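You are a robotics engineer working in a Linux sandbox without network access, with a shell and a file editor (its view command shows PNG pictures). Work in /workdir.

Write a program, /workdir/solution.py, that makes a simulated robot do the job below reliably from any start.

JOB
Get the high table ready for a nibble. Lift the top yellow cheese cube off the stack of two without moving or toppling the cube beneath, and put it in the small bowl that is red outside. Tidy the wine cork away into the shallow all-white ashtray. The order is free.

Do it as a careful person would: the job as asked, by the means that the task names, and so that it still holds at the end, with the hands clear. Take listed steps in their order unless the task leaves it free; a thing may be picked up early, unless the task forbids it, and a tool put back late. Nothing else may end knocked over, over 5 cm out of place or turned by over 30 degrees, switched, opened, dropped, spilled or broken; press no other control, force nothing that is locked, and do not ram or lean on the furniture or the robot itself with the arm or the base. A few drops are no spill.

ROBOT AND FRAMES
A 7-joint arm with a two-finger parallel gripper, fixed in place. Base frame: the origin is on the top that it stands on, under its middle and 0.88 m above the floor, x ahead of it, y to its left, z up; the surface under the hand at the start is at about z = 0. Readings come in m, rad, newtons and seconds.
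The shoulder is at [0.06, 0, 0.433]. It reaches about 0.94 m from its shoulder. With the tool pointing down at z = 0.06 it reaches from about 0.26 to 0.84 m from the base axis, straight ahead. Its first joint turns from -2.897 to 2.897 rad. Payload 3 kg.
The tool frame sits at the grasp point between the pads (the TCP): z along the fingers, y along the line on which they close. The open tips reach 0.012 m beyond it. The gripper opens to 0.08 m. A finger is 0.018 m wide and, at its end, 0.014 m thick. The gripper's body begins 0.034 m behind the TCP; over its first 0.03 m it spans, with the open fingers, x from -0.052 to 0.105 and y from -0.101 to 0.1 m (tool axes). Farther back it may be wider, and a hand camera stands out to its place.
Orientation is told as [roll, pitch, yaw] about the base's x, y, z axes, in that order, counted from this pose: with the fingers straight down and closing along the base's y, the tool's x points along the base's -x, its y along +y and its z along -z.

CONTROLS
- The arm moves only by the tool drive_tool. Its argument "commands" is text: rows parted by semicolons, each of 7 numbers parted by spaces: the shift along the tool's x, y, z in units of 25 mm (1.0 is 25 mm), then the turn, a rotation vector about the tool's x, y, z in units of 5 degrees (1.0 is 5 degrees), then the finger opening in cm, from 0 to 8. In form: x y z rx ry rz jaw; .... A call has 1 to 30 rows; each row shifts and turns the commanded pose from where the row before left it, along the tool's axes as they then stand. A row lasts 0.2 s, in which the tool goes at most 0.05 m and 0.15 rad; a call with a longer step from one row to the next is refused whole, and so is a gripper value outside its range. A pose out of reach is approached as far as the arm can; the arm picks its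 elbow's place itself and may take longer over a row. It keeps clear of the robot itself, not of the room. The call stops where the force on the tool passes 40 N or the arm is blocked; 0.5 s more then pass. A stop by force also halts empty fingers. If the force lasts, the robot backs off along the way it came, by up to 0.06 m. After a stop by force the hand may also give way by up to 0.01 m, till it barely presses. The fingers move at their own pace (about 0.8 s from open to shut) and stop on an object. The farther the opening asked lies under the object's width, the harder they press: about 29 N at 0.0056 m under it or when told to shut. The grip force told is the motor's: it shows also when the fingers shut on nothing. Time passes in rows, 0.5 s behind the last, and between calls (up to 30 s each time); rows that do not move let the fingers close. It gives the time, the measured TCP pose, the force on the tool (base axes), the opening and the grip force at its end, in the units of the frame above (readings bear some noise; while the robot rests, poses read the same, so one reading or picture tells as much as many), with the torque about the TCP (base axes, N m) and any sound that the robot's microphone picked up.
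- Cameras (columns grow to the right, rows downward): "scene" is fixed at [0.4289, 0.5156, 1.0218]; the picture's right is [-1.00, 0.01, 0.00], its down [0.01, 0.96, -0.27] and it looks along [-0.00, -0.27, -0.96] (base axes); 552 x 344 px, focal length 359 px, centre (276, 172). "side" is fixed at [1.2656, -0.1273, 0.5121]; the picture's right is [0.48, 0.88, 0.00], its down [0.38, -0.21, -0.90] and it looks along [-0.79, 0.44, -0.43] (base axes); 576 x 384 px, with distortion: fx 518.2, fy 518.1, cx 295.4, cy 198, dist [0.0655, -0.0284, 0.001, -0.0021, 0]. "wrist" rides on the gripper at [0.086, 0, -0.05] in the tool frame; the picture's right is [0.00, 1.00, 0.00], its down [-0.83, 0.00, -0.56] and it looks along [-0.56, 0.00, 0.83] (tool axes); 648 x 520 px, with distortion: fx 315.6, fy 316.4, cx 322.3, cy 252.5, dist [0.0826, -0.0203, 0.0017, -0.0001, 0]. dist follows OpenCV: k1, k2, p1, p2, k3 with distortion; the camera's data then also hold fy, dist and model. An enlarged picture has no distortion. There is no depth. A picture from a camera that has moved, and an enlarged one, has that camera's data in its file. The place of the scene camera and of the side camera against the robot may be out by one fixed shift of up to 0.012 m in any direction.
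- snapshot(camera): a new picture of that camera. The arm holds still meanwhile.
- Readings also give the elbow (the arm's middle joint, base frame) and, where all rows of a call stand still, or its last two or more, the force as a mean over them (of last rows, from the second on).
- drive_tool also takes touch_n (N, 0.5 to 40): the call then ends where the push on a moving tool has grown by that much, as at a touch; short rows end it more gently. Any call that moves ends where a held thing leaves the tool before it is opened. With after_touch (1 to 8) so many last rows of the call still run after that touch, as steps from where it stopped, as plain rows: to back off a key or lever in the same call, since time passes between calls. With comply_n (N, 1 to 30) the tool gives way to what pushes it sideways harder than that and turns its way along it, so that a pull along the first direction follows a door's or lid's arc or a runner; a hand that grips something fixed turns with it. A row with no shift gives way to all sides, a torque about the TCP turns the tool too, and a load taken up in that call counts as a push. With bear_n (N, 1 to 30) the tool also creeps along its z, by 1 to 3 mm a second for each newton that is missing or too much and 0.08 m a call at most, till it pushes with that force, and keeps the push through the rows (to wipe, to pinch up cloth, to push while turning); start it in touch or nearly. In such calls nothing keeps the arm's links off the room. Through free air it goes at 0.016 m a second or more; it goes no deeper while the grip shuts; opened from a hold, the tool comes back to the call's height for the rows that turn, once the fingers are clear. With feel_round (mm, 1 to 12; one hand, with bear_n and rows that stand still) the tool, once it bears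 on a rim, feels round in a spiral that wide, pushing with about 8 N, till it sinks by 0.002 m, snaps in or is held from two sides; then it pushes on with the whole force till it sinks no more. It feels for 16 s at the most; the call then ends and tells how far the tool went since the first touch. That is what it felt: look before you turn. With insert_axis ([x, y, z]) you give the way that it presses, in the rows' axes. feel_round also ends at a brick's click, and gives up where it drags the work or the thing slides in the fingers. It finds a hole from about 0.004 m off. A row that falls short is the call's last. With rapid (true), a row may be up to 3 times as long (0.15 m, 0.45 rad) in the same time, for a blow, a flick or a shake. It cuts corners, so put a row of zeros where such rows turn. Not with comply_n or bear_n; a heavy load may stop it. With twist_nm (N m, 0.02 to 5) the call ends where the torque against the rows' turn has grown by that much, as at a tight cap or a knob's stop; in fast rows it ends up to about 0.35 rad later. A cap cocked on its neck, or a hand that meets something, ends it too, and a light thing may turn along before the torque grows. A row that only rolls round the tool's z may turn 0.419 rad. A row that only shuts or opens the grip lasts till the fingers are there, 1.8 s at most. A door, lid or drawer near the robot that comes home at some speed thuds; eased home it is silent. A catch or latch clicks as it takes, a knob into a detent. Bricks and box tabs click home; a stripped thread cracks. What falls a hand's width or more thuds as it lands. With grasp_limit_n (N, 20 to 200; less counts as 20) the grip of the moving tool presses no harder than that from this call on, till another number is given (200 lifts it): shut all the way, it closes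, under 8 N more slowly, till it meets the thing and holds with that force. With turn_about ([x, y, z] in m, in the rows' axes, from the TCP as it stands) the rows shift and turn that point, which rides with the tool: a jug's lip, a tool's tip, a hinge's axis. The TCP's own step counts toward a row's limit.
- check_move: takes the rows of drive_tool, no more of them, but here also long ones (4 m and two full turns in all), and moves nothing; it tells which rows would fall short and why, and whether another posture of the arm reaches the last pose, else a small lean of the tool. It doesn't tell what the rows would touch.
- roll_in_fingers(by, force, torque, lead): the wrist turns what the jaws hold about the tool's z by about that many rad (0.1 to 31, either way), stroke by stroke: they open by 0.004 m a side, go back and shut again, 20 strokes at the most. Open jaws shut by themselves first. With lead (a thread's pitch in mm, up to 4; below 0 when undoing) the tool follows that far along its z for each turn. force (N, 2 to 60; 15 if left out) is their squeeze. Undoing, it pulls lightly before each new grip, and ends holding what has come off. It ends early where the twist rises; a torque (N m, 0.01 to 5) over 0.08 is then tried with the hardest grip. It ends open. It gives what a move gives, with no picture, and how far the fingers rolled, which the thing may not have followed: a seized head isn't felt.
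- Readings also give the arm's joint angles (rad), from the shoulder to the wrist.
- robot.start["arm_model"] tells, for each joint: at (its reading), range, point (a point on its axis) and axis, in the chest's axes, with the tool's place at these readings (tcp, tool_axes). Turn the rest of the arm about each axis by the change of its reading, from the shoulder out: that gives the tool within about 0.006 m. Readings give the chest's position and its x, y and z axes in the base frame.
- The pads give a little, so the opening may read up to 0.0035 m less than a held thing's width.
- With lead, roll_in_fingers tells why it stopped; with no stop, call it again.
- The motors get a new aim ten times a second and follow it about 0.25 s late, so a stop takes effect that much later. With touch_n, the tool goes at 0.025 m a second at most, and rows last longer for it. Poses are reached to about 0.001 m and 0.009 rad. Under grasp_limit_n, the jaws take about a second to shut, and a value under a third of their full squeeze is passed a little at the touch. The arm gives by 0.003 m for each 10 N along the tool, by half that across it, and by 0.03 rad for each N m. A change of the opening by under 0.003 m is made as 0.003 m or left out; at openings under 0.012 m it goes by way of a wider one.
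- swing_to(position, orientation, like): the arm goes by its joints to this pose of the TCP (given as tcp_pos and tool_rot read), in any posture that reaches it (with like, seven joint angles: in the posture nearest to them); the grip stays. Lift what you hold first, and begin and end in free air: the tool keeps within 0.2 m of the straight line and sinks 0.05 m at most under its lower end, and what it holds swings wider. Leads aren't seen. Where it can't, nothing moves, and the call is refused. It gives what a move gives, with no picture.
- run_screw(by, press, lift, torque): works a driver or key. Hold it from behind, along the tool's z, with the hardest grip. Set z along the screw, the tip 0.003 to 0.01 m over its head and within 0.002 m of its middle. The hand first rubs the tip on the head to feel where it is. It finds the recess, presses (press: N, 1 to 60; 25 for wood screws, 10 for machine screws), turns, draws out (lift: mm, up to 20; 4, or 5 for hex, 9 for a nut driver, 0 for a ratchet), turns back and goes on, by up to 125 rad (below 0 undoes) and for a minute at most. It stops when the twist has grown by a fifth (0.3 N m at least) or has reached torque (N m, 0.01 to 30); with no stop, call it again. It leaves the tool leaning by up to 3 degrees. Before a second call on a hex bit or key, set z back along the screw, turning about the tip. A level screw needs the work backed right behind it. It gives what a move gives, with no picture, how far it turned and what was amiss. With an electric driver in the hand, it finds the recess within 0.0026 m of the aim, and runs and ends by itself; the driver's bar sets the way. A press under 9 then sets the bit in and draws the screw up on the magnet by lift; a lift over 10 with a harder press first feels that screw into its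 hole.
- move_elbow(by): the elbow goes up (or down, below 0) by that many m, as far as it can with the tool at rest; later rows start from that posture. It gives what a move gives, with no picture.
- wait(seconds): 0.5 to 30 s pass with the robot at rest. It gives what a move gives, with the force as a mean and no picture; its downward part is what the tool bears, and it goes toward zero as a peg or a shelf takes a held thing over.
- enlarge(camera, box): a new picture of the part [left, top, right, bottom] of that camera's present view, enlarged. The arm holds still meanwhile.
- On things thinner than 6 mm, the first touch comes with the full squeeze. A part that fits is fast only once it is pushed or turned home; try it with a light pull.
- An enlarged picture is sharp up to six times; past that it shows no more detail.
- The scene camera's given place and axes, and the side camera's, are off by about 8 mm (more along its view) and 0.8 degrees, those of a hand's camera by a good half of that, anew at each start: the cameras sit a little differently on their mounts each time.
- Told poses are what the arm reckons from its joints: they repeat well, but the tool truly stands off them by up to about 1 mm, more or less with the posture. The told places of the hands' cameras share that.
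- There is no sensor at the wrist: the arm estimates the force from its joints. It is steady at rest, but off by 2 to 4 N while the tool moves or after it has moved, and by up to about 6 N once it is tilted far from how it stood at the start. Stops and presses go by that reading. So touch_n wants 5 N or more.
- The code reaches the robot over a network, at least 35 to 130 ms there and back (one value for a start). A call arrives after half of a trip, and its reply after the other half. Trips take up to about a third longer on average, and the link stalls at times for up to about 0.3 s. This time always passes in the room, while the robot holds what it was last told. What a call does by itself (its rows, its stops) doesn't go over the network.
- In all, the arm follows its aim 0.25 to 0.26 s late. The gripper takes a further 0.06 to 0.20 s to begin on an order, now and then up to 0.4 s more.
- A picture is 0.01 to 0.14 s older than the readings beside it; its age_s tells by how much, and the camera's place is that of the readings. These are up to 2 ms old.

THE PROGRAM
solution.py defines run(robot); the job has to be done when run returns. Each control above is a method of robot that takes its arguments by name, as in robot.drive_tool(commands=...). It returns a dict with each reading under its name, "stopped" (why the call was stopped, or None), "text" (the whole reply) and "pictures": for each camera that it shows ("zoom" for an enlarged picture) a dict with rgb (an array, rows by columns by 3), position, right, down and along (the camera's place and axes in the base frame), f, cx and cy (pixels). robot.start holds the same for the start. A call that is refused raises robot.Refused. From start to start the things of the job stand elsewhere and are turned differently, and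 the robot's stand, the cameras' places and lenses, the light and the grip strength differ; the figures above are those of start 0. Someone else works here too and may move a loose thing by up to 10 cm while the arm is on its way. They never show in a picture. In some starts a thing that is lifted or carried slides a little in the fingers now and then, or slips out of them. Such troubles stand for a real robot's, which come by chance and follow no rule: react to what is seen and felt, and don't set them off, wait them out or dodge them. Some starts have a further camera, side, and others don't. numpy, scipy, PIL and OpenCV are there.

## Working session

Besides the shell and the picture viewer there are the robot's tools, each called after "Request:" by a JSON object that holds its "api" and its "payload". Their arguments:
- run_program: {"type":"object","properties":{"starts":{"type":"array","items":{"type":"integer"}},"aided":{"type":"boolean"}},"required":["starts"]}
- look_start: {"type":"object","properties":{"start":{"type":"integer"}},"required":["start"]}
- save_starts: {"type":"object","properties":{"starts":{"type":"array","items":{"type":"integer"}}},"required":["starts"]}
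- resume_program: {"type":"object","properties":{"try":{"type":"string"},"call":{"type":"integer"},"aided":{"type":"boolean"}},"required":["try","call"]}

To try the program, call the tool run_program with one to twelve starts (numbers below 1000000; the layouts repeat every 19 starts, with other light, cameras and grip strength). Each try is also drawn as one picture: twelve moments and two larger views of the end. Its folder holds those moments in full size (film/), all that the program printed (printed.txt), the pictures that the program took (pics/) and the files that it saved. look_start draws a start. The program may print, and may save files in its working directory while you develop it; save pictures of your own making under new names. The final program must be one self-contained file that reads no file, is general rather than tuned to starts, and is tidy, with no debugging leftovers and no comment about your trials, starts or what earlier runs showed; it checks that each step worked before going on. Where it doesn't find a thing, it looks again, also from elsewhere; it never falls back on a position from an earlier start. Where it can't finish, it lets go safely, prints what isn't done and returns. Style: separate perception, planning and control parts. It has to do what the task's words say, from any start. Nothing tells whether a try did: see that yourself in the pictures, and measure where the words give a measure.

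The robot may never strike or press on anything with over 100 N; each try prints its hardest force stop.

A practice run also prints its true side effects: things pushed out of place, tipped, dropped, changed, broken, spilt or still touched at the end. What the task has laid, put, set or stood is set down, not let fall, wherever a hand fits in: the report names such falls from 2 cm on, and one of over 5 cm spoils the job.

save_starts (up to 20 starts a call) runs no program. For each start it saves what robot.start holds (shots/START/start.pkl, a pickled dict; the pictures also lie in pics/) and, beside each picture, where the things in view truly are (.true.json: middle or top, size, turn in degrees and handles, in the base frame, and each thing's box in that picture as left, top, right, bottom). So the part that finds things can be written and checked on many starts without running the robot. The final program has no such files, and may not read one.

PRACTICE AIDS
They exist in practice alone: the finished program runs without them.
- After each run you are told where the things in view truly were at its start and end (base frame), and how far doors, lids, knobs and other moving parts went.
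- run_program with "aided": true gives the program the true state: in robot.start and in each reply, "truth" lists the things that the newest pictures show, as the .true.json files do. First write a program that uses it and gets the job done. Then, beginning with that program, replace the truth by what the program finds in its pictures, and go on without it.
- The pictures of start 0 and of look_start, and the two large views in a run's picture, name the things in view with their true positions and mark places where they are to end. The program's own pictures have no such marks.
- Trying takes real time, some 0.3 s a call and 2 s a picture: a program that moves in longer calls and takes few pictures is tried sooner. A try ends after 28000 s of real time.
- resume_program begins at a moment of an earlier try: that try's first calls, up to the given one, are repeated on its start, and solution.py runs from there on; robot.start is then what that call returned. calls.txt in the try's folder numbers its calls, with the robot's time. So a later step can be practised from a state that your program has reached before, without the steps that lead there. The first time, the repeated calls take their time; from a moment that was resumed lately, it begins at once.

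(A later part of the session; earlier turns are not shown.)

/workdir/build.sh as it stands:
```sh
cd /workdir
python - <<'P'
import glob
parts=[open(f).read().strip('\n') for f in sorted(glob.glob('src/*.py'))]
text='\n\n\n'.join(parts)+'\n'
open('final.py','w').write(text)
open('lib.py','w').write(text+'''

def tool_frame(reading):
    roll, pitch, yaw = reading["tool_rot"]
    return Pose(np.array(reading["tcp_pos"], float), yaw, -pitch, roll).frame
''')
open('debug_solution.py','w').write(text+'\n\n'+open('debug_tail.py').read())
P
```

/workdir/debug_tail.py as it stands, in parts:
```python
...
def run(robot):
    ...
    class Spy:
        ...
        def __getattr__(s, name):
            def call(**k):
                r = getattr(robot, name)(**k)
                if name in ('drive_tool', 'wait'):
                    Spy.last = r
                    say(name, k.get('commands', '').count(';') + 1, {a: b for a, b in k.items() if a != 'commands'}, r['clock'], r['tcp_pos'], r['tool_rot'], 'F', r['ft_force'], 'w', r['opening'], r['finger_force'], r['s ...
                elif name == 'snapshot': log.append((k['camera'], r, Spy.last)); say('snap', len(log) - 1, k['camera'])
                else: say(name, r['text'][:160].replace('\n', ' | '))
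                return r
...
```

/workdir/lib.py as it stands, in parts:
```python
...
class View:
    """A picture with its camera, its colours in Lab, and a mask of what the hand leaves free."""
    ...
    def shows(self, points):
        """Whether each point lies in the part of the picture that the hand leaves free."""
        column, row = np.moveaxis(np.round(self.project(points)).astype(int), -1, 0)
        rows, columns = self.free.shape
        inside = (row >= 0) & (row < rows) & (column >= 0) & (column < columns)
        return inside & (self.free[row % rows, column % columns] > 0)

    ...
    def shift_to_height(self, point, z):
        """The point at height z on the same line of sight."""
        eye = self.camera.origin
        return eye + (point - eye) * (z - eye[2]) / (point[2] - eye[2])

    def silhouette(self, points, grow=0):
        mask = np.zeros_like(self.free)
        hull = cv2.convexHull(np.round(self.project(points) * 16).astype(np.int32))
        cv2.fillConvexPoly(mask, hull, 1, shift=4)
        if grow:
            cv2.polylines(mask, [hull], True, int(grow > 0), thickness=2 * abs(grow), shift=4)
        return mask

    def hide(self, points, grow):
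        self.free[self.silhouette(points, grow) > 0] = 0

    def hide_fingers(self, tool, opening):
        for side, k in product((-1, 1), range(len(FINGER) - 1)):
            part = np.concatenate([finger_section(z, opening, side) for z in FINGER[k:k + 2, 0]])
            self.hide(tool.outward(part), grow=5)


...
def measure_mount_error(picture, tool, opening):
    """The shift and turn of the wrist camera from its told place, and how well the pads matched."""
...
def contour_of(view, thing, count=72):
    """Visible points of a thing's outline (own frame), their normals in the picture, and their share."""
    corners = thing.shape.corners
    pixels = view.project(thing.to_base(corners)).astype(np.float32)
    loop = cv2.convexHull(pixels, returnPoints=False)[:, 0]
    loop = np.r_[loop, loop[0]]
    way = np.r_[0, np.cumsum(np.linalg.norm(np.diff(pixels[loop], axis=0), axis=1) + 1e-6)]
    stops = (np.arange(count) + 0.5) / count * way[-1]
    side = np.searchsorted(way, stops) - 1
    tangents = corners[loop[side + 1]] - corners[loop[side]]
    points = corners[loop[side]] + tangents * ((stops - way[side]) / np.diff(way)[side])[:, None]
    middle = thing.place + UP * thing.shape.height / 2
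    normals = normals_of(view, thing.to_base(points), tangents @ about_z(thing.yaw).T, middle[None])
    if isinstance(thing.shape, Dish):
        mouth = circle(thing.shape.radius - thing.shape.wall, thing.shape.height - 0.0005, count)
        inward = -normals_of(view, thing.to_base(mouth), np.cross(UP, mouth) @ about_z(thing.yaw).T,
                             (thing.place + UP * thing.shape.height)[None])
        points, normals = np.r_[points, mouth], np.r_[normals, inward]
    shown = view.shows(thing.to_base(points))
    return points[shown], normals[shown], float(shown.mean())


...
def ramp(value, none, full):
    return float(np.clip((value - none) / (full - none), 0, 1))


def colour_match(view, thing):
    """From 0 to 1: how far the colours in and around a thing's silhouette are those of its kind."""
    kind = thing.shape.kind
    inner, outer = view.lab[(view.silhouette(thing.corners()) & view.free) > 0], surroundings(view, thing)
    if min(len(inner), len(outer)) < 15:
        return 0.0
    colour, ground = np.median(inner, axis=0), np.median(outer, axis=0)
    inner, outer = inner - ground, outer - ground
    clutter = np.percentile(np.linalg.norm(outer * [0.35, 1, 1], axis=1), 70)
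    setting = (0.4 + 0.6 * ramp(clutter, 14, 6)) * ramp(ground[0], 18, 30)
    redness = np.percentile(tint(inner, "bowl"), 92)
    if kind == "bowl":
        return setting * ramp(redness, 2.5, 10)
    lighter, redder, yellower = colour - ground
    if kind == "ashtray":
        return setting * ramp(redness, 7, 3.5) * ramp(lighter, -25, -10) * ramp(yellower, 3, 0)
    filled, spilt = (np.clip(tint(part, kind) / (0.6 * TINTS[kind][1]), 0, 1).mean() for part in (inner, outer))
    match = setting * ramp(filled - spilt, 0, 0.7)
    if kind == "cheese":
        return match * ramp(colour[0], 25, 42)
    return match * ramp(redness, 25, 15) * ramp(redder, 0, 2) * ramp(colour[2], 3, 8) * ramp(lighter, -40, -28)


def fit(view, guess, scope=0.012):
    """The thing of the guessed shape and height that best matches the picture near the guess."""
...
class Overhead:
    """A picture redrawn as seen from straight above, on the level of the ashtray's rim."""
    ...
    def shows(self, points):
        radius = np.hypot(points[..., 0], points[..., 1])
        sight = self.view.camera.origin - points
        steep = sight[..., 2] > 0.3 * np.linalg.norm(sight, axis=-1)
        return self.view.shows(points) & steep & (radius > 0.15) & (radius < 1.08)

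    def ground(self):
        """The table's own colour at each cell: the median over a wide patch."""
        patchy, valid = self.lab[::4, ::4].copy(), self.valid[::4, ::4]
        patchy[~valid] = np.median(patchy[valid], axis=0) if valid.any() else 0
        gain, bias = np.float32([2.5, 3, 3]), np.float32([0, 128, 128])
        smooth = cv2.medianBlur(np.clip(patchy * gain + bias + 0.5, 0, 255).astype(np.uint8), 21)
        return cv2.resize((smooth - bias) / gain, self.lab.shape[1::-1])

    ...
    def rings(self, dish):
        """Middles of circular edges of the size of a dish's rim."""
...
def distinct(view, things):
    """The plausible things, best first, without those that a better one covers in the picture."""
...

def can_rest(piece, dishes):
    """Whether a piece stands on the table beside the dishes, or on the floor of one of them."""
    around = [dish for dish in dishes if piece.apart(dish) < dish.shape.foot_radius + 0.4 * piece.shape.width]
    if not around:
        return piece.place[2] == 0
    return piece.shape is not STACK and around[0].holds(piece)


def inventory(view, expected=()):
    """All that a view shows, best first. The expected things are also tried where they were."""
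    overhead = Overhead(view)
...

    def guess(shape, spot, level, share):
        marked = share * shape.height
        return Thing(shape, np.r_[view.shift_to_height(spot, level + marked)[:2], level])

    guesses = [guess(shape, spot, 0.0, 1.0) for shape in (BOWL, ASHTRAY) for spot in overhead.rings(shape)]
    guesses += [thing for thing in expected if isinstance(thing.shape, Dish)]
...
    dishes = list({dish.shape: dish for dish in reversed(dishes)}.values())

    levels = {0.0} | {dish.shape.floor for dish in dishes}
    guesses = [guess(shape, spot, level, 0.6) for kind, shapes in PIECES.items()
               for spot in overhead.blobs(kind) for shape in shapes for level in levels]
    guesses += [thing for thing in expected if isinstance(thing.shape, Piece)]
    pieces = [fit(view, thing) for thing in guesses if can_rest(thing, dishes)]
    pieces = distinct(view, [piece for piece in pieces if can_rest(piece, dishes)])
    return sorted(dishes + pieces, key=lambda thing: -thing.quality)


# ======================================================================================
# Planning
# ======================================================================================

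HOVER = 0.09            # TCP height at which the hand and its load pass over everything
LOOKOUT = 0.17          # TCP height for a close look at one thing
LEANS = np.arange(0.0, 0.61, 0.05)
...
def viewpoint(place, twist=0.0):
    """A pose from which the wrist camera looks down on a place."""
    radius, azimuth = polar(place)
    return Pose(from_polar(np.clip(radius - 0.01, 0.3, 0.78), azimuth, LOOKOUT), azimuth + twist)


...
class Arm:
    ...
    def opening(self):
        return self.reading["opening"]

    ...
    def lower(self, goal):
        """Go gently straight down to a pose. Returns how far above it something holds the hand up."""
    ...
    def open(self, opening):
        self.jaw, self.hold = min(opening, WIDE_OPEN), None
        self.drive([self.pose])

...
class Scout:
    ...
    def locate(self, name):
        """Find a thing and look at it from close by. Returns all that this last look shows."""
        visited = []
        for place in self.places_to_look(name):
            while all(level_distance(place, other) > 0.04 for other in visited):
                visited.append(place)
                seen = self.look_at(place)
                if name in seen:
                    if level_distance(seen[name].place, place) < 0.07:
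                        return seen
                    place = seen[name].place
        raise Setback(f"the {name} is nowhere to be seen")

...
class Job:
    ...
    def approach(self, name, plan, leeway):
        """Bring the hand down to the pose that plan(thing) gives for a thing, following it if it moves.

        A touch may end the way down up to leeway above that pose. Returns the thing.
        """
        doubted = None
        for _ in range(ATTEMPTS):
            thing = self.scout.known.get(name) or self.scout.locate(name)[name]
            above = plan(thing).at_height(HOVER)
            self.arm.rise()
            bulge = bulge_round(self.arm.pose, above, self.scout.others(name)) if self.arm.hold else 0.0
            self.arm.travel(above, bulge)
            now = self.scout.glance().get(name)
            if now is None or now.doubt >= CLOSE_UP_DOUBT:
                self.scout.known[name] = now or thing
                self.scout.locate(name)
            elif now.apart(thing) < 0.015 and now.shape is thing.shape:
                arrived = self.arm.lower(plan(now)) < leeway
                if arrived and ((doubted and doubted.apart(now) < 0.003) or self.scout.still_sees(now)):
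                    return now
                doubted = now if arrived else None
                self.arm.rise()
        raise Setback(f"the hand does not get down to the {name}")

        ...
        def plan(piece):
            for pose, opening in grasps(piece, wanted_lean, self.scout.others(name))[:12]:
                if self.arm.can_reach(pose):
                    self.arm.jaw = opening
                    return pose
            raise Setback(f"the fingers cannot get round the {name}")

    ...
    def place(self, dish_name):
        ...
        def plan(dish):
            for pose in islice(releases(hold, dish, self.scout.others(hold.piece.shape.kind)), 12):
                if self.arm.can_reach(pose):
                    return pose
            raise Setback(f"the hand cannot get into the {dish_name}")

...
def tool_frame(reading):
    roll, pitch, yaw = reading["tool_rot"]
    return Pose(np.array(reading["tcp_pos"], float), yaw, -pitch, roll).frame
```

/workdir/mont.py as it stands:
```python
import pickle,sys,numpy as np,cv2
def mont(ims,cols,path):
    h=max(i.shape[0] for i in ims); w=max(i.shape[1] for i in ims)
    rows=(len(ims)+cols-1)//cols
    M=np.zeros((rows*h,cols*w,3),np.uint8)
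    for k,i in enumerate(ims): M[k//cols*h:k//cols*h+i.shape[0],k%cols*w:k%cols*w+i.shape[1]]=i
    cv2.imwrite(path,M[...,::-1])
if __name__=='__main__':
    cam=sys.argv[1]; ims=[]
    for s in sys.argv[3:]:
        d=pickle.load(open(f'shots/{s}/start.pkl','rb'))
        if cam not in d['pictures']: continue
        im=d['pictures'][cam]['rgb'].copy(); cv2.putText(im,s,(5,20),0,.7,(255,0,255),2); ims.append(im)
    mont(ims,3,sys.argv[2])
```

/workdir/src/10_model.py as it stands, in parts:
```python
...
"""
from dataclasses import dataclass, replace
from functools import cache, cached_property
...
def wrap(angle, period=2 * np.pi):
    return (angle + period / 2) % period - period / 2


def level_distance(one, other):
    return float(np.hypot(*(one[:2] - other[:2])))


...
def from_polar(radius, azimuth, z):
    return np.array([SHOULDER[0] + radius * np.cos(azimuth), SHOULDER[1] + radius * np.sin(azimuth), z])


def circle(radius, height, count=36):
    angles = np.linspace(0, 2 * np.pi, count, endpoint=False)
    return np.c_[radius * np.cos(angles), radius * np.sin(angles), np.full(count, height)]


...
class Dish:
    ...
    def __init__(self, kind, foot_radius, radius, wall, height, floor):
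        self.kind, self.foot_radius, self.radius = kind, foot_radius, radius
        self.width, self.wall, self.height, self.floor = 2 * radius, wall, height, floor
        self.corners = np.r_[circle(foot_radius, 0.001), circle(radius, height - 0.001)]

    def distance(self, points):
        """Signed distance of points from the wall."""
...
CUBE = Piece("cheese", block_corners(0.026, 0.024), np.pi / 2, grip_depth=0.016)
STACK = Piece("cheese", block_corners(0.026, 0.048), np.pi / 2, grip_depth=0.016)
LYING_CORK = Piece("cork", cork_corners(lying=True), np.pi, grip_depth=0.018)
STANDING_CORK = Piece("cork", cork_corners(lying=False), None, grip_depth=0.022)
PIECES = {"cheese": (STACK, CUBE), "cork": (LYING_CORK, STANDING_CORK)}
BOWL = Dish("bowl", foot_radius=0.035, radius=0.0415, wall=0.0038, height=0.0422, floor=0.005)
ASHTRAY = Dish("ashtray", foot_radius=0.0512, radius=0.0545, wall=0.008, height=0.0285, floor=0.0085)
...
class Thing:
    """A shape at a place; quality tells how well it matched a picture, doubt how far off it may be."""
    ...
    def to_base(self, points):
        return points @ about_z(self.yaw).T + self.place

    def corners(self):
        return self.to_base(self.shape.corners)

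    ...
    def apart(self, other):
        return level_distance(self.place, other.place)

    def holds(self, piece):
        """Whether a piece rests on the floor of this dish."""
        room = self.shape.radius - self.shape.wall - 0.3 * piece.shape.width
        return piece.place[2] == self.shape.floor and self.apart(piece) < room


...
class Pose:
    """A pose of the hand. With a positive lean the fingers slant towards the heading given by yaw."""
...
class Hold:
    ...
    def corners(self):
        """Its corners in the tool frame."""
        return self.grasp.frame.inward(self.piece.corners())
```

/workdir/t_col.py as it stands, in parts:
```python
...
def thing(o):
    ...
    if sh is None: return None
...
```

View /workdir/runs/008_start9/film.png

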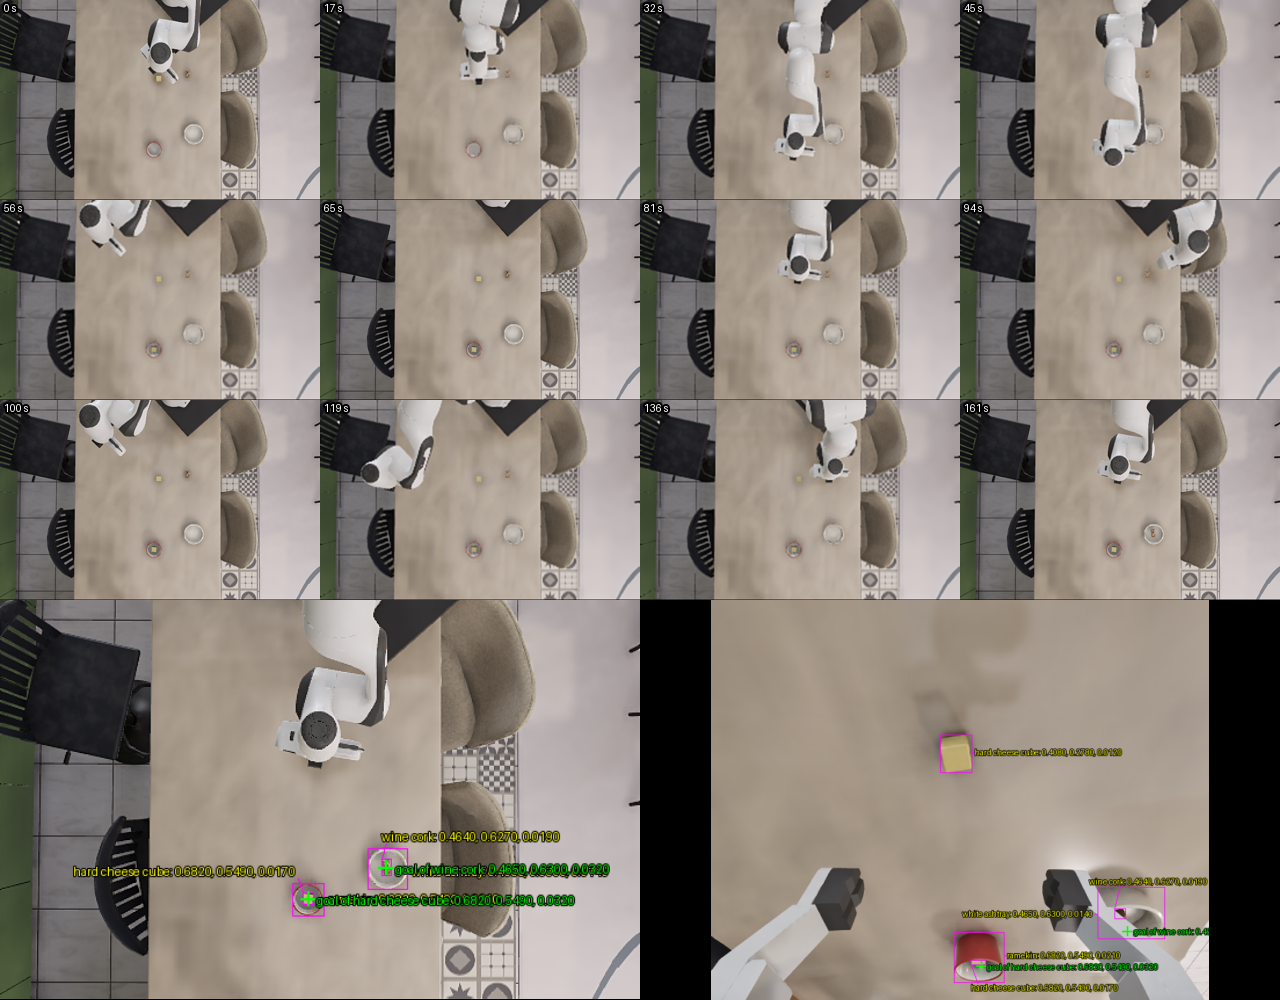

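```bash
cd /workdir && cat > show.py <<'E'
import sys,pickle,cv2,numpy as np
from mont import mont
L=pickle.load(open(f'runs/{sys.argv[1]}/log.pkl','rb')); ims=[]
ks=[int(a) for a in sys.argv[2:]] or range(len(L))
for k in ks:
    cam,r,last=L[k]; im=r['pictures'][cam]['rgb'].copy(); sc=.62 if len(ks)<=6 else .45
    im=cv2.resize(im,None,fx=sc,fy=sc,interpolation=cv2.INTER_AREA); cv2.putText(im,f"{k} t={last['clock']}",(4,16),0,.5,(255,0,255),1); ims.append(im)
mont(ims,3 if len(ks)<=6 else 4,'viz/s.png')
E
python show.py 008_start9 1 2 3 4 5 6
```

```text
(no output)
```

View /workdir/viz/s.png

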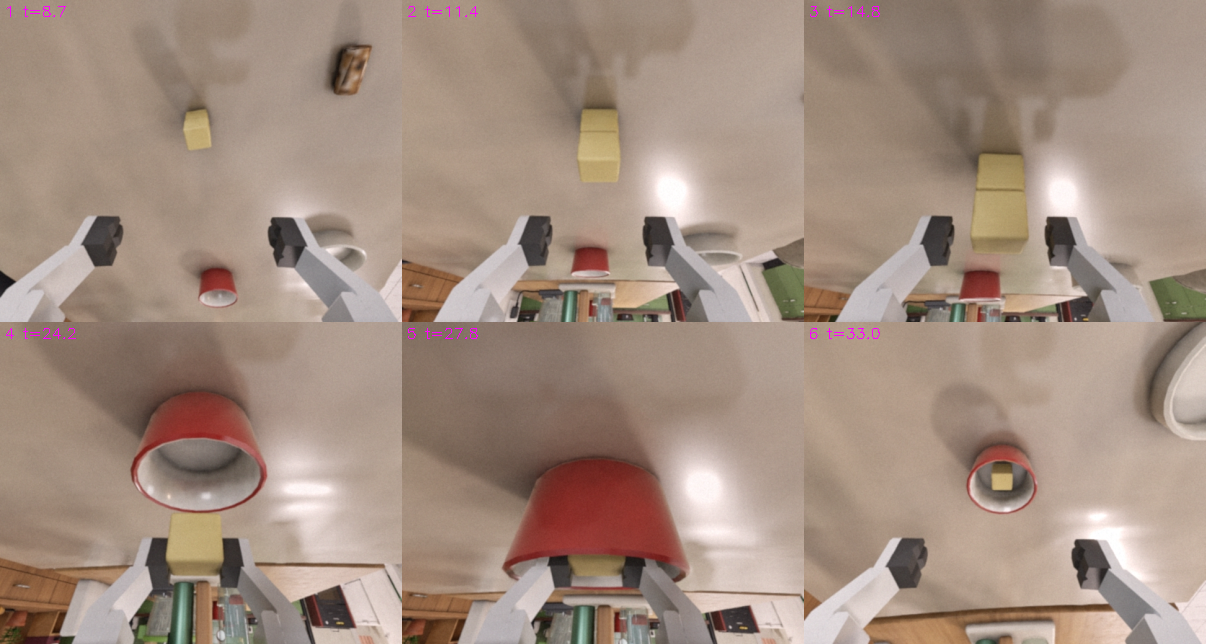

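```bash
cd /workdir && python - <<'E'
p='src/20_view.py'; s=open(p).read()
s=s.replace('''    def hide(self, points, grow):''','''    def through(self, points):
        """This view, cut down to what shows through an opening."""
        part = copy(self)
        part.free = self.free & self.silhouette(points, grow=-1)
        return part

    def hide(self, points, grow):''')
open(p,'w').write(s)
p='src/10_model.py'; s=open(p).read()
s=s.replace("from dataclasses","from copy import copy\nfrom dataclasses")
s=s.replace('''circle(radius, height - 0.001)]
''','''circle(radius, height - 0.001)]
        self.mouth = circle(radius - wall, height - 0.0005, 72)
''')
open(p,'w').write(s)
p='src/30_detect.py'; s=open(p).read()
s=s.replace("mouth = circle(thing.shape.radius - thing.shape.wall, thing.shape.height - 0.0005, count)","mouth = thing.shape.mouth")
s=s.replace('''    clutter = np.percentile(np.linalg.norm(outer * [0.35, 1, 1], axis=1), 70)
    setting = (0.4 + 0.6 * ramp(clutter, 14, 6)) * ramp(ground[0], 18, 30)
''','''    clutter = np.percentile(np.linalg.norm(outer * [0.35, 1, 1], axis=1), 70)
    on_table = thing.place[2] == 0
    setting = (0.4 + 0.6 * ramp(clutter, 14, 6)) * ramp(ground[0], 18, 30) if on_table else 1.0
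''')
a=s.index('def can_rest')
s=s[:a]+'''def inventory(view, expected=()):
    """All that a view shows, best first. The expected things are also tried where they were."""
    overhead = Overhead(view)
    expected = [thing for thing in expected if view.shows(thing.corners()).any()]

    def guess(shape, spot, level, share):
        """A thing that stands at a level and shows at a spot with that share of its height."""
        return Thing(shape, np.r_[view.shift_to_height(spot, level + share * shape.height)[:2], level])

    def pieces_at(level, window, can_rest):
        guesses = [guess(shape, spot, level, 0.6) for kind in PIECES for spot in blobs[kind] for shape in PIECES[kind]]
        guesses += [thing for thing in expected if isinstance(thing.shape, Piece)]
        return list(filter(can_rest, (fit(window, thing) for thing in guesses if can_rest(thing))))

    def beside_dishes(piece):
        return piece.place[2] == 0 and all(piece.apart(dish) > dish.shape.foot_radius + 0.4 * piece.shape.width
                                           for dish in dishes)

    guesses = [guess(shape, spot, 0.0, 1.0) for shape in (BOWL, ASHTRAY) for spot in overhead.rings(shape)]
    guesses += [thing for thing in expected if isinstance(thing.shape, Dish)]
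    dishes = distinct(view, [fit(view, thing) for thing in guesses])
    dishes = list({dish.shape: dish for dish in reversed(dishes)}.values())

    blobs = {kind: overhead.blobs(kind) for kind in PIECES}
    pieces = pieces_at(0.0, view, beside_dishes)
    for dish in dishes:
        pieces += pieces_at(dish.shape.floor, view.through(dish.to_base(dish.shape.mouth)), dish.holds)
    return sorted(dishes + distinct(view, pieces), key=lambda thing: -thing.quality)
'''
open(p,'w').write(s)
p='src/10_model.py'; s=open(p).read()
s=s.replace("return piece.place[2] == self.shape.floor and self.apart(piece) < room","return piece.shape is not STACK and piece.place[2] == self.shape.floor and self.apart(piece) < room")
open(p,'w').write(s)
p='src/40_plan.py'; s=open(p).read()
s=s.replace('''    return Pose(from_polar(np.clip(radius - 0.01, 0.3, 0.78), azimuth, LOOKOUT), azimuth + twist)''','''    height = LOOKOUT + np.clip(radius - 0.8, 0.0, 0.05)
    return Pose(from_polar(np.clip(radius - 0.01, 0.3, 0.785), azimuth, height), azimuth + twist)''')
open(p,'w').write(s)
p='src/60_job.py'; s=open(p).read()
s=s.replace('''                    if level_distance(seen[name].place, place) < 0.07:
                        return seen
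''','''                    if level_distance(seen[name].place, place) < 0.07:
                        self.known[name] = seen[name]
                        return seen
''')
s=s.replace('''                arrived = self.arm.lower(plan(now)) < leeway
''','''                if abs(wrap(now.yaw - thing.yaw, now.shape.symmetry or 1.0)) < 0.12:
                    now = replace(now, yaw=thing.yaw)    # the steeper look before tells the turn better
                arrived = self.arm.lower(plan(now)) < leeway
''')
open(p,'w').write(s)
E
sh build.sh; python t_inv.py | grep -e CUBE -e LY | cut -c1-400; cat > replay.py <<'E'
import sys,pickle,numpy as np
from lib import *
np.set_printoptions(precision=4,suppress=True,linewidth=200)
NM={id(v):k for k,v in dict(STACK=STACK,CUBE=CUBE,LY=LYING_CORK,ST=STANDING_CORK,BOWL=BOWL,ASH=ASHTRAY).items()}
def tell(t): return f"{NM[id(t.shape)]}{t.place} y{np.degrees(t.yaw):.0f} q{t.quality:.2f}"
def views(run):
    L=pickle.load(open(f'runs/{run}/log.pkl','rb')); cam,r,last=[l for l in L if l[0]=='wrist' and l[2]['opening']>.078][0]
    e=measure_mount_error(r['pictures'][cam],tool_frame(last),last['opening'])[0]
    def mk(k):
        cam,r,last=L[k]
        if cam=='scene': return View(r['pictures'][cam])
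        v=View(r['pictures'][cam],e); v.hide_fingers(tool_frame(last),last['opening']); return v
    return mk,L
if __name__=='__main__':
    mk,L=views(sys.argv[1])
    for k in sys.argv[2:]: print(k,'; '.join(map(tell,inventory(mk(int(k))))))
E
python replay.py 008_start9 6 10; cp debug_solution.py solution.py
```

```text
STACK scene  {'STACK': 70, 'CUBE': 11} q [1. 1. 1.] err [13.32 34.2 ] 
CUBE  scene  {'CUBE': 16, None: 4, 'STACK': 2} q [0.99 0.99 1.  ] err [13.31 25.17] 
CUBE  near   {'CUBE': 22, None: 1} q [0.74 0.78 0.9 ] err [0.82 1.69] [(5, 'top_lift', None)]
CUBE  mid    {'CUBE': 18} q [0.66 0.97 1.  ] err [1.4 2.3] 
CUBE  far    {None: 4, 'CUBE': 4} q [0.52 0.62 0.87] err [2.66 4.66] 
LY    scene  {'LY': 77, 'ST': 3, None: 12} q [0.8  0.94 1.  ] err [12.04 35.45] 
LY    near   {'LY': 47, None: 1} q [0.6  0.77 0.86] err [0.99 3.92] [(0, 'cork_pre', None)]
LY    mid    {'LY': 40, None: 1} q [0.65 0.67 0.86] err [1.7  4.14] 
LY    far    {'LY': 9} q [0.59 0.81 0.95] err [2.32 5.75] 
[(4, 'start', 'LY', 0.8, 0.013), (9, 'start', 'LY', 0.53, 0.06), (9, 'start', 'ST', 0.48, 0.059), (110, 'start', 'ASH', 0.46, 0.019), (118, 'start', 'ST', 0.56, 0.02), (121, 'start', 'CUBE', 0.74, 0.056), (145, 'start', 'LY', 0.63, 0.013), (145, 'start', 'LY', 0.59, 0.009), (149, 'start', 'ST', 0.73, 0.015), (150, 'start', 'ASH', 0.46, 0.013), (153, 'start', 'ST', 0.67, 0.014), (156, 'start', 'LY'
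6 CUBE[0.6836 0.5501 0.005 ] y42 q0.99; BOWL[0.6834 0.5499 0.    ] y-0 q0.96
10 CUBE[0.683 0.55  0.005] y42 q0.96; BOWL[0.683 0.55  0.   ] y0 q0.95
```

Request:
{"api": "run_program", "payload": {"starts": [200,201,202,203,204,205,206,207,208,209]}}

```text
start 200: the program ran to its end; ended at 67 s after 46 calls; force stops 0; side effects: none; picture: runs/009_start200/film.png
truly, at the start (base frame, m): hard cheese cube middle [0.352, 0.256, 0.036], turned 140.0 degrees; ramekin middle [0.589, 0.228, 0.021], turned -170.0 degrees; wine cork middle [0.211, 0.336, 0.01], turned 140.0 degrees; white ashtray middle [0.412, 0.516, 0.014], turned 42.0 degrees; hard cheese cube middle [0.352, 0.256, 0.012], turned 140.0 degrees
truly, at the end (base frame, m): hard cheese cube middle [0.589, 0.228, 0.017], turned 114.0 degrees; ramekin middle [0.589, 0.228, 0.021], turned -170.0 degrees; wine cork middle [0.412, 0.517, 0.019], turned 146.0 degrees; white ashtray middle [0.412, 0.516, 0.014], turned 42.0 degrees; hard cheese cube middle [0.352, 0.256, 0.012], turned 140.0 degrees
truly, parts that move: far beige bar stool seat turns from 0 (shut) to 360 (open) degrees: 0 at the start, 0 to 0 on the way, 0 at the end; near beige bar stool seat turns from 0 (shut) to 360 (open) degrees: 0 at the start, 0 to 0 on the way, 0 at the end
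The cheese is in the bowl.
The cork is in the ashtray.
pics 15 clock 67.2

start 201: the program ran to its end; ended at 65 s after 48 calls; force stops 0; side effects: none; picture: runs/009_start201/film.png
truly, at the start (base frame, m): hard cheese cube middle [0.506, -0.081, 0.036], turned 95.0 degrees; ramekin middle [0.692, -0.119, 0.021], turned 146.0 degrees; wine cork middle [0.462, 0.076, 0.01], turned 95.0 degrees; white ashtray middle [0.68, 0.1, 0.014], turned -85.0 degrees; hard cheese cube middle [0.506, -0.081, 0.012], turned 95.0 degrees
truly, at the end (base frame, m): hard cheese cube middle [0.692, -0.119, 0.017], turned 79.0 degrees; ramekin middle [0.692, -0.119, 0.021], turned 146.0 degrees; wine cork middle [0.68, 0.1, 0.019], turned 100.0 degrees; white ashtray middle [0.68, 0.1, 0.014], turned -85.0 degrees; hard cheese cube middle [0.506, -0.081, 0.012], turned 95.0 degrees
truly, parts that move: far beige bar stool seat turns from 0 (shut) to 360 (open) degrees: 0 at the start, 0 to 0 on the way, 0 at the end; near beige bar stool seat turns from 0 (shut) to 360 (open) degrees: 0 at the start, 0 to 0 on the way, 0 at the end
The cheese is in the bowl.
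The cork is in the ashtray.
pics 15 clock 64.9

start 202: the program ran to its end; ended at 68 s after 46 calls; force stops 0; side effects: none; picture: runs/009_start202/film.png
truly, at the start (base frame, m): hard cheese cube middle [0.365, 0.285, 0.036], turned 137.0 degrees; ramekin middle [0.697, 0.413, 0.021], turned 67.0 degrees; wine cork middle [0.229, 0.374, 0.01], turned 137.0 degrees; white ashtray middle [0.487, 0.586, 0.014], turned -177.0 degrees; hard cheese cube middle [0.365, 0.285, 0.012], turned 137.0 degrees
truly, at the end (base frame, m): hard cheese cube middle [0.697, 0.413, 0.017], turned 123.0 degrees; ramekin middle [0.697, 0.413, 0.021], turned 67.0 degrees; wine cork middle [0.487, 0.585, 0.019], turned 144.0 degrees; white ashtray middle [0.487, 0.586, 0.014], turned -177.0 degrees; hard cheese cube middle [0.365, 0.285, 0.012], turned 137.0 degrees
truly, parts that move: near black bar stool seat turns from 0 (shut) to 360 (open) degrees: -0 at the start, -0 to -0 on the way, -0 at the end; far beige bar stool seat turns from 0 (shut) to 360 (open) degrees: 0 at the start, 0 to 0 on the way, 0 at the end; near beige bar stool seat turns from 0 (shut) to 360 (open) degrees: 0 at the start, 0 to 0 on the way, 0 at the end
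The cheese is in the bowl.
The cork is in the ashtray.
pics 15 clock 67.5

start 203: the program ran to its end; ended at 63 s after 46 calls; force stops 0; side effects: none; picture: runs/009_start203/film.png
truly, at the start (base frame, m): hard cheese cube middle [0.337, 0.272, 0.036], turned 141.0 degrees; ramekin middle [0.377, 0.368, 0.021], turned -159.0 degrees; wine cork middle [0.194, 0.349, 0.01], turned 141.0 degrees; white ashtray middle [0.328, 0.533, 0.014], turned -110.0 degrees; hard cheese cube middle [0.337, 0.272, 0.012], turned 141.0 degrees
truly, at the end (base frame, m): hard cheese cube middle [0.378, 0.367, 0.017], turned 137.0 degrees; ramekin middle [0.377, 0.368, 0.021], turned -160.0 degrees; wine cork middle [0.328, 0.534, 0.018], turned 154.0 degrees; white ashtray middle [0.328, 0.533, 0.014], turned -110.0 degrees; hard cheese cube middle [0.337, 0.272, 0.012], turned 141.0 degrees
truly, parts that move: far beige bar stool seat turns from 0 (shut) to 360 (open) degrees: 0 at the start, 0 to 0 on the way, 0 at the end; near beige bar stool seat turns from 0 (shut) to 360 (open) degrees: 0 at the start, 0 to 0 on the way, 0 at the end
The cheese is in the bowl.
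The cork is in the ashtray.
pics 15 clock 62.5

start 204: the program ran to its end; ended at 68 s after 46 calls; force stops 0; side effects: none; picture: runs/009_start204/film.png
truly, at the start (base frame, m): hard cheese cube middle [0.406, 0.28, 0.036], turned 139.0 degrees; ramekin middle [0.703, 0.49, 0.021], turned 4.0 degrees; wine cork middle [0.266, 0.363, 0.01], turned 139.0 degrees; white ashtray middle [0.42, 0.574, 0.014], turned 166.0 degrees; hard cheese cube middle [0.406, 0.28, 0.012], turned 139.0 degrees
truly, at the end (base frame, m): hard cheese cube middle [0.702, 0.49, 0.017], turned 127.0 degrees; ramekin middle [0.703, 0.49, 0.021], turned 4.0 degrees; wine cork middle [0.419, 0.574, 0.019], turned 148.0 degrees; white ashtray middle [0.42, 0.574, 0.014], turned 166.0 degrees; hard cheese cube middle [0.406, 0.28, 0.012], turned 139.0 degrees
truly, parts that move: far beige bar stool seat turns from 0 (shut) to 360 (open) degrees: 0 at the start, 0 to 0 on the way, 0 at the end; near beige bar stool seat turns from 0 (shut) to 360 (open) degrees: 0 at the start, 0 to 0 on the way, 0 at the end
The cheese is in the bowl.
The cork is in the ashtray.
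pics 15 clock 67.6

start 205: the program ran to its end; ended at 73 s after 46 calls; force stops 0; side effects: none; picture: runs/009_start205/film.png
truly, at the start (base frame, m): hard cheese cube middle [0.365, 0.254, 0.036], turned 132.0 degrees; ramekin middle [0.744, 0.301, 0.021], turned 102.0 degrees; wine cork middle [0.237, 0.354, 0.01], turned 132.0 degrees; white ashtray middle [0.317, 0.595, 0.014], turned -29.0 degrees; hard cheese cube middle [0.365, 0.254, 0.012], turned 132.0 degrees
truly, at the end (base frame, m): hard cheese cube middle [0.744, 0.301, 0.017], turned 113.0 degrees; ramekin middle [0.744, 0.301, 0.021], turned 102.0 degrees; wine cork middle [0.316, 0.595, 0.018], turned 157.0 degrees; white ashtray middle [0.317, 0.595, 0.014], turned -29.0 degrees; hard cheese cube middle [0.365, 0.254, 0.012], turned 132.0 degrees
truly, parts that move: near black bar stool seat turns from 0 (shut) to 360 (open) degrees: -0 at the start, -0 to -0 on the way, -0 at the end; near beige bar stool seat turns from 0 (shut) to 360 (open) degrees: 0 at the start, 0 to 0 on the way, 0 at the end; far beige bar stool seat turns from 0 (shut) to 360 (open) degrees: 0 at the start, 0 to 0 on the way, 0 at the end
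The cheese is in the bowl.
The cork is in the ashtray.
pics 15 clock 73.1

start 206: the program ran to its end; ended at 63 s after 47 calls; force stops 0; side effects: none; picture: runs/009_start206/film.png
truly, at the start (base frame, m): hard cheese cube middle [0.365, 0.286, 0.036], turned 141.0 degrees; ramekin middle [0.567, 0.437, 0.021], turned -43.0 degrees; wine cork middle [0.222, 0.363, 0.01], turned 141.0 degrees; white ashtray middle [0.343, 0.442, 0.014], turned -109.0 degrees; hard cheese cube middle [0.365, 0.286, 0.012], turned 141.0 degrees
truly, at the end (base frame, m): hard cheese cube middle [0.565, 0.437, 0.017], turned 131.0 degrees; ramekin middle [0.567, 0.437, 0.021], turned -43.0 degrees; wine cork middle [0.343, 0.441, 0.019], turned 148.0 degrees; white ashtray middle [0.343, 0.442, 0.014], turned -109.0 degrees; hard cheese cube middle [0.365, 0.286, 0.012], turned 141.0 degrees
truly, parts that move: far beige bar stool seat turns from 0 (shut) to 360 (open) degrees: 0 at the start, 0 to 0 on the way, 0 at the end; near beige bar stool seat turns from 0 (shut) to 360 (open) degrees: 0 at the start, 0 to 0 on the way, 0 at the end
The cheese is in the bowl.
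The cork is in the ashtray.
pics 15 clock 63.3

start 207: the program ran to its end; ended at 64 s after 47 calls; force stops 0; side effects: none; picture: runs/009_start207/film.png
truly, at the start (base frame, m): hard cheese cube middle [0.394, 0.232, 0.036], turned 129.0 degrees; ramekin middle [0.593, 0.259, 0.021], turned 12.0 degrees; wine cork middle [0.27, 0.337, 0.01], turned 129.0 degrees; white ashtray middle [0.204, 0.444, 0.014], turned 142.0 degrees; hard cheese cube middle [0.394, 0.232, 0.012], turned 129.0 degrees
truly, at the end (base frame, m): hard cheese cube middle [0.593, 0.258, 0.017], turned 116.0 degrees; ramekin middle [0.593, 0.259, 0.021], turned 12.0 degrees; wine cork middle [0.204, 0.442, 0.019], turned 162.0 degrees; white ashtray middle [0.204, 0.444, 0.014], turned 142.0 degrees; hard cheese cube middle [0.394, 0.232, 0.012], turned 129.0 degrees
truly, parts that move: far beige bar stool seat turns from 0 (shut) to 360 (open) degrees: 0 at the start, 0 to 0 on the way, 0 at the end; near beige bar stool seat turns from 0 (shut) to 360 (open) degrees: 0 at the start, 0 to 0 on the way, 0 at the end
The cheese is in the bowl.
The cork is in the ashtray.
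pics 15 clock 64.3

start 208: the program ran to its end; ended at 81 s after 49 calls; force stops 0; side effects: none; picture: runs/009_start208/film.png
truly, at the start (base frame, m): hard cheese cube middle [0.354, 0.225, 0.036], turned 133.0 degrees; ramekin middle [0.719, 0.408, 0.021], turned -70.0 degrees; wine cork middle [0.224, 0.323, 0.01], turned 133.0 degrees; white ashtray middle [0.341, 0.336, 0.014], turned -46.0 degrees; hard cheese cube middle [0.354, 0.225, 0.012], turned 133.0 degrees
truly, at the end (base frame, m): hard cheese cube middle [0.718, 0.407, 0.017], turned 122.0 degrees; ramekin middle [0.719, 0.408, 0.021], turned -70.0 degrees; wine cork middle [0.339, 0.334, 0.019], turned -40.0 degrees; white ashtray middle [0.341, 0.336, 0.014], turned -46.0 degrees; hard cheese cube middle [0.354, 0.225, 0.012], turned 133.0 degrees
truly, parts that move: far beige bar stool seat turns from 0 (shut) to 360 (open) degrees: 0 at the start, 0 to 0 on the way, 0 at the end; near beige bar stool seat turns from 0 (shut) to 360 (open) degrees: 0 at the start, 0 to 0 on the way, 0 at the end
The cheese is in the bowl.
The cork is in the ashtray.
pics 15 clock 80.6

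start 209: the program ran to its end; ended at 75 s after 47 calls; force stops 0; side effects: none; picture: runs/009_start209/film.png
truly, at the start (base frame, m): hard cheese cube middle [0.426, 0.231, 0.036], turned 130.0 degrees; ramekin middle [0.704, 0.111, 0.021], turned -72.0 degrees; wine cork middle [0.301, 0.335, 0.01], turned 130.0 degrees; white ashtray middle [0.644, 0.558, 0.014], turned -72.0 degrees; hard cheese cube middle [0.426, 0.231, 0.012], turned 130.0 degrees
truly, at the end (base frame, m): hard cheese cube middle [0.703, 0.111, 0.017], turned 100.0 degrees; ramekin middle [0.704, 0.111, 0.021], turned -72.0 degrees; wine cork middle [0.643, 0.559, 0.019], turned 134.0 degrees; white ashtray middle [0.644, 0.558, 0.014], turned -72.0 degrees; hard cheese cube middle [0.426, 0.231, 0.012], turned 130.0 degrees
truly, parts that move: near black bar stool seat turns from 0 (shut) to 360 (open) degrees: -0 at the start, -0 to -0 on the way, -0 at the end; far beige bar stool seat turns from 0 (shut) to 360 (open) degrees: 0 at the start, 0 to 0 on the way, 0 at the end; near beige bar stool seat turns from 0 (shut) to 360 (open) degrees: 0 at the start, 0 to 0 on the way, 0 at the end
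The cheese is in the bowl.
The cork is in the ashtray.
pics 15 clock 74.8
```

```bash
cd /workdir && sed -i "s/, \[x for x in r if x not in robot.start and x not in ('stopped','text')\], r.get('sound',''))/, [(x, r[x]) for x in r if x not in robot.start and x not in ('stopped','text','mean force','truth') and not x.startswith('joints allow')])/" debug_tail.py && for s in 200 201 202 203 204 205 206 207 208 209; do echo == $s; grep touch_n runs/009_start$s/trace.txt | sed 's/\["joints.*//' | cut -c12-170; done; sed 's/\["joints.*//' runs/009_start208/trace.txt | sed -n '30,70p' | cut -c1-200
```

```text
== 200
9 {'touch_n': 8} 14.5 [0.3521, 0.2563, 0.0446] [0.0, -0.002, 0.86] F [-1.4, -0.4, 1.9] w 0.05 0.0 None 
11 {'touch_n': 8} 26.3 [0.5893, 0.2279, 0.034] [-0.002, -0.002, 0.405] F [0.7, -0.3, 0.2] w 0.0252 19.7 None 
15 {'touch_n': 8} 45.2 [0.213, 0.3362, 0.0153] [-0.004, 0.003, 0.867] F [-1.5, -1.0, 1.2] w 0.045 0.0 None 
13 {'touch_n': 8} 58.8 [0.4133, 0.5168, 0.0237] [0.003, 0.002, 0.972] F [-0.2, -0.4, 1.3] w 0.0198 19.6 None 
== 201
9 {'touch_n': 8} 15.2 [0.5067, -0.082, 0.0443] [-0.005, 0.002, 0.095] F [-0.7, 0.3, 1.3] w 0.05 0.1 None 
11 {'touch_n': 8} 26.4 [0.6931, -0.119, 0.0339] [0.0, 0.002, -0.185] F [-1.7, -1.1, 0.3] w 0.0253 19.3 None 
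15 {'touch_n': 8} 43.5 [0.4615, 0.0768, 0.0151] [0.004, 0.003, 0.084] F [-1.2, 0.5, -0.3] w 0.0445 0.1 None 
13 {'touch_n': 8} 56.4 [0.6791, 0.1003, 0.0238] [0.002, 0.004, 0.162] F [0.5, -0.7, 1.7] w 0.0199 19.2 None 
== 202
9 {'touch_n': 8} 13.7 [0.3655, 0.2859, 0.0435] [-0.002, 0.003, 0.824] F [-0.1, 0.5, 0.3] w 0.0499 0.1 None 
11 {'touch_n': 8} 26.2 [0.6972, 0.4134, 0.0349] [0.002, 0.002, 0.572] F [1.1, 0.1, -0.3] w 0.0254 18.8 None 
15 {'touch_n': 8} 45.0 [0.2285, 0.3753, 0.0151] [-0.001, 0.0, 0.826] F [0.9, -0.2, 1.2] w 0.0445 0.0 None 
13 {'touch_n': 8} 58.8 [0.4877, 0.5865, 0.0231] [0.002, -0.003, 0.942] F [1.1, 0.2, 0.5] w 0.0199 19.5 None 
== 203
9 {'touch_n': 8} 13.7 [0.3375, 0.2724, 0.0437] [-0.002, 0.0, 0.885] F [0.1, 0.6, 1.7] w 0.0502 0.1 None 
11 {'touch_n': 8} 23.6 [0.3784, 0.368, 0.0331] [0.005, -0.005, 0.857] F [0.0, 0.0, 0.8] w 0.0255 18.2 None 
15 {'touch_n': 8} 41.5 [0.194, 0.3493, 0.0147] [0.002, 0.0, 0.899] F [0.6, 1.5, 0.5] w 0.0448 0.0 None 
13 {'touch_n': 8} 53.9 [0.3286, 0.534, 0.0233] [0.0, 0.0, 1.112] F [1.1, 0.3, 2.1] w 0.0198 18.2 None 
== 204
9 {'touch_n': 8} 14.1 [0.4059, 0.2807, 0.0456] [0.003, -0.252, 0.853] F [-0.3, -0.2, 1.0] w 0.05 0.0 None 
11 {'touch_n': 8} 26.9 [0.7023, 0.4907, 0.0369] [0.0, -0.248, 0.653] F [0.4, -0.8, -0.6] w 0.0254 17.5 None 
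15 {'touch_n': 8} 45.3 [0.2664, 0.3627, 0.014] [0.0, 0.0, 0.843] F [0.5, 0.1, 2.2] w 0.0446 0.0 None 
13 {'touch_n': 8} 58.6 [0.4185, 0.574, 0.023] [0.005, -0.002, 1.012] F [0.1, -0.1, -0.3] w 0.02 17.6 None 
== 205
9 {'touch_n': 8} 15.9 [0.3657, 0.2554, 0.0448] [0.003, -0.002, 0.729] F [1.3, -0.2, 1.1] w 0.05 0.0 None 
11 {'touch_n': 8} 29.7 [0.7447, 0.3019, 0.0337] [0.004, 0.002, 0.408] F [0.2, -0.8, 0.7] w 0.0251 17.1 None 
14 {'touch_n': 8} 50.5 [0.2376, 0.3549, 0.0155] [-0.005, 0.003, 0.736] F [0.6, 0.5, 1.3] w 0.0451 0.0 None 
13 {'touch_n': 8} 63.8 [0.3165, 0.5963, 0.0245] [-0.003, 0.002, 1.166] F [0.6, 0.5, 0.0] w 0.02 17.2 None 
== 206
9 {'touch_n': 8} 14.5 [0.3666, 0.2859, 0.0443] [0.002, 0.0, 0.892] F [-0.6, 2.1, -0.2] w 0.0499 0.1 None 
11 {'touch_n': 8} 26.6 [0.567, 0.4372, 0.0328] [0.004, 0.003, 0.707] F [-0.6, 0.7, -0.4] w 0.0254 17.2 None 
15 {'touch_n': 8} 43.6 [0.223, 0.3628, 0.0147] [-0.003, 0.004, 0.904] F [0.4, 0.2, -1.5] w 0.0449 0.0 None 
13 {'touch_n': 8} 55.6 [0.3437, 0.4416, 0.0232] [-0.002, -0.003, 1.0] F [0.8, 1.0, -0.7] w 0.0199 19.3 None 
== 207
9 {'touch_n': 8} 12.8 [0.3948, 0.2327, 0.0439] [-0.005, 0.0, 0.68] F [0.5, 1.5, 0.6] w 0.0499 0.1 None 
11 {'touch_n': 8} 24.3 [0.5945, 0.2588, 0.0336] [-0.002, -0.003, 0.445] F [-0.2, 0.8, 1.3] w 0.0252 20.8 None 
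15 {'touch_n': 8} 43.5 [0.2719, 0.3385, 0.0145] [0.001, -0.005, 0.675] F [0.4, 1.3, 1.3] w 0.0449 0.0 None 
13 {'touch_n': 8} 54.9 [0.2053, 0.4445, 0.0237] [0.0, 0.001, 1.248] F [0.0, 1.0, 1.4] w 0.0197 20.8 None 
== 208
9 {'touch_n': 8} 16.9 [0.3553, 0.2265, 0.0442] [0.0, -0.054, 0.751] F [0.9, -0.5, 1.8] w 0.0499 0.0 None 
11 {'touch_n': 8} 31.4 [0.719, 0.4075, 0.0325] [0.0, -0.099, 0.555] F [1.3, 0.8, 1.5] w 0.0253 20.0 None 
15 {'touch_n': 8} 55.4 [0.2229, 0.3209, 0.0144] [0.004, -0.002, -2.379] F [0.6, 0.0, 3.1] w 0.0445 0.1 None 
13 {'touch_n': 8} 72.9 [0.3408, 0.3359, 0.0239] [0.0, -0.005, 0.874] F [0.2, 0.2, 2.4] w 0.0198 20.8 None 
== 209
9 {'touch_n': 8} 15.4 [0.4274, 0.2311, 0.0445] [0.0, 0.0, 0.689] F [0.3, 0.8, 1.1] w 0.0499 0.1 None 
11 {'touch_n': 8} 28.0 [0.7044, 0.111, 0.0338] [0.003, 0.003, 0.173] F [2.1, 0.7, 0.6] w 0.0252 17.2 None 
14 {'touch_n': 8} 49.2 [0.3016, 0.336, 0.0163] [0.004, -0.244, 0.677] F [0.6, -0.7, 0.6] w 0.0449 0.0 None 
13 {'touch_n': 8} 64.2 [0.644, 0.558, 0.0266] [-0.003, -0.253, 0.763] F [1.9, -0.5, 1.0] w 0.02 18.1 None 
1 {'touch_n': 8} 65.0 [0.6438, 0.5592, 0.0247] [-0.003, -0.253, 0.763] F [1.7, -1.0, 2.7] w 0.02 18.1 None 
drive_tool 3 {} 36.4 [0.7105, 0.402, 0.1703] [-0.002, -0.004, 0.553] F [1.3, -1.0, 0.7] w 0.0795 0.1 None 
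snap 6 wrist
   sees BOWL[0.7212 0.4088 0.    ] y0 q0.94; CUBE[0.7198 0.4081 0.005 ] y32 q0.77; ASHTRAY[0.7739 0.6617 0.    ] y0 q0.54 0.4s
drive_tool 14 {} 40.2 [0.3348, 0.3269, 0.1701] [0.0, -0.005, 0.871] F [2.9, 0.8, 0.8] w 0.0795 0.1 None 
snap 7 wrist
   sees CUBE[0.3551 0.2276 0.    ] y43 q1.00; LYING_CORK[0.2253 0.324  0.    ] y42 q0.79; ASHTRAY[0.3411 0.3366 0.    ] y0 q0.72 0.5s
drive_tool 5 {} 42.4 [0.2205, 0.314, 0.1709] [0.0, 0.0, 1.105] F [1.5, 1.0, 1.2] w 0.0795 0.0 None 
snap 8 wrist
   sees CUBE[0.3538 0.2285 0.    ] y44 q1.00; LYING_CORK[0.2248 0.3242 0.    ] y44 q0.84; ASHTRAY[0.3398 0.3373 0.    ] y0 q0.76 0.5s
check_move every row is in reach
drive_tool 30 {} 49.9 [0.225, 0.3244, 0.0899] [-0.002, -0.005, -2.39] F [1.1, -0.8, 3.0] w 0.0445 0.1 None 
snap 9 wrist
   sees LYING_CORK[0.2228 0.3217 0.    ] y43 q0.88 0.2s
check_move every row is in reach
drive_tool 1 {} 51.2 [0.2228, 0.3215, 0.0899] [-0.005, 0.003, -2.37] F [1.8, -1.0, 1.7] w 0.0445 0.1 None 
drive_tool 15 {'touch_n': 8} 55.4 [0.2229, 0.3209, 0.0144] [0.004, -0.002, -2.379] F [0.6, 0.0, 3.1] w 0.0445 0.1 None 
snap 10 wrist
   still_sees True
drive_tool 1 {'grasp_limit_n': 20} 57.7 [0.2229, 0.3209, 0.0144] [0.004, -0.002, -2.379] F [0.6, 0.1, 3.2] w 0.0198 20.2 None ['mean force', "joints allow a turn about the tool's z of"] 
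drive_tool 15 {} 61.3 [0.223, 0.3219, 0.0893] [0.004, -0.002, -2.379] F [-0.2, 1.3, -0.7] w 0.0198 20.5 None 
check_move every row is in reach
drive_tool 30 {} 68.0 [0.337, 0.3376, 0.0895] [-0.002, 0.002, 0.955] F [-0.5, -0.6, 1.4] w 0.0198 20.1 None 
snap 11 wrist
   sees CUBE[0.3543 0.2272 0.    ] y45 q0.98; ASHTRAY[0.3408 0.3359 0.    ] y0 q0.72 0.3s
check_move every row is in reach
drive_tool 1 {} 69.2 [0.3409, 0.3363, 0.0893] [-0.002, 0.002, 0.874] F [-0.1, 0.5, 0.4] w 0.0198 20.6 None 
drive_tool 13 {'touch_n': 8} 72.9 [0.3408, 0.3359, 0.0239] [0.0, -0.005, 0.874] F [0.2, 0.2, 2.4] w 0.0198 20.8 None 
snap 12 wrist
   still_sees True
drive_tool 1 {} 74.3 [0.3408, 0.3359, 0.0239] [0.0, -0.005, 0.876] F [0.2, 0.2, 2.4] w 0.0258 0.1 None ['mean force', "joints allow a turn about the tool's z of"] 
drive_tool 13 {} 77.5 [0.3397, 0.3357, 0.0897] [0.0, -0.005, 0.876] F [-0.3, 1.1, -1.2] w 0.0258 0.0 None 
drive_tool 3 {} 78.7 [0.3346, 0.3277, 0.1697] [0.005, 0.002, 0.865] F [1.1, 0.5, 0.3] w 0.0797 0.1 None 
snap 13 wrist
   sees CUBE[0.3553 0.2276 0.    ] y43 q1.00; LYING_CORK[0.3404 0.3356 0.0085] y50 q0.98; ASHTRAY[0.3414 0.3365 0.    ] y0 q0.72 0.5s
drive_tool 4 {} 80.6 [0.3486, 0.2201, 0.1702] [0.0, 0.0, 0.656] F [0.9, 1.9, 0.8] w 0.0797 0.1 None 
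snap 14 wrist
   sees CUBE[0.3554 0.2268 0.    ] y43 q0.99; BOWL[0.7254 0.4145 0.    ] y-0 q0.99; LYING_CORK[0.3402 0.3358 0.0085] y51 q0.90; ASHTRAY[0.3411 0.3358 0.    ] y0 q0.73 0.4s
```

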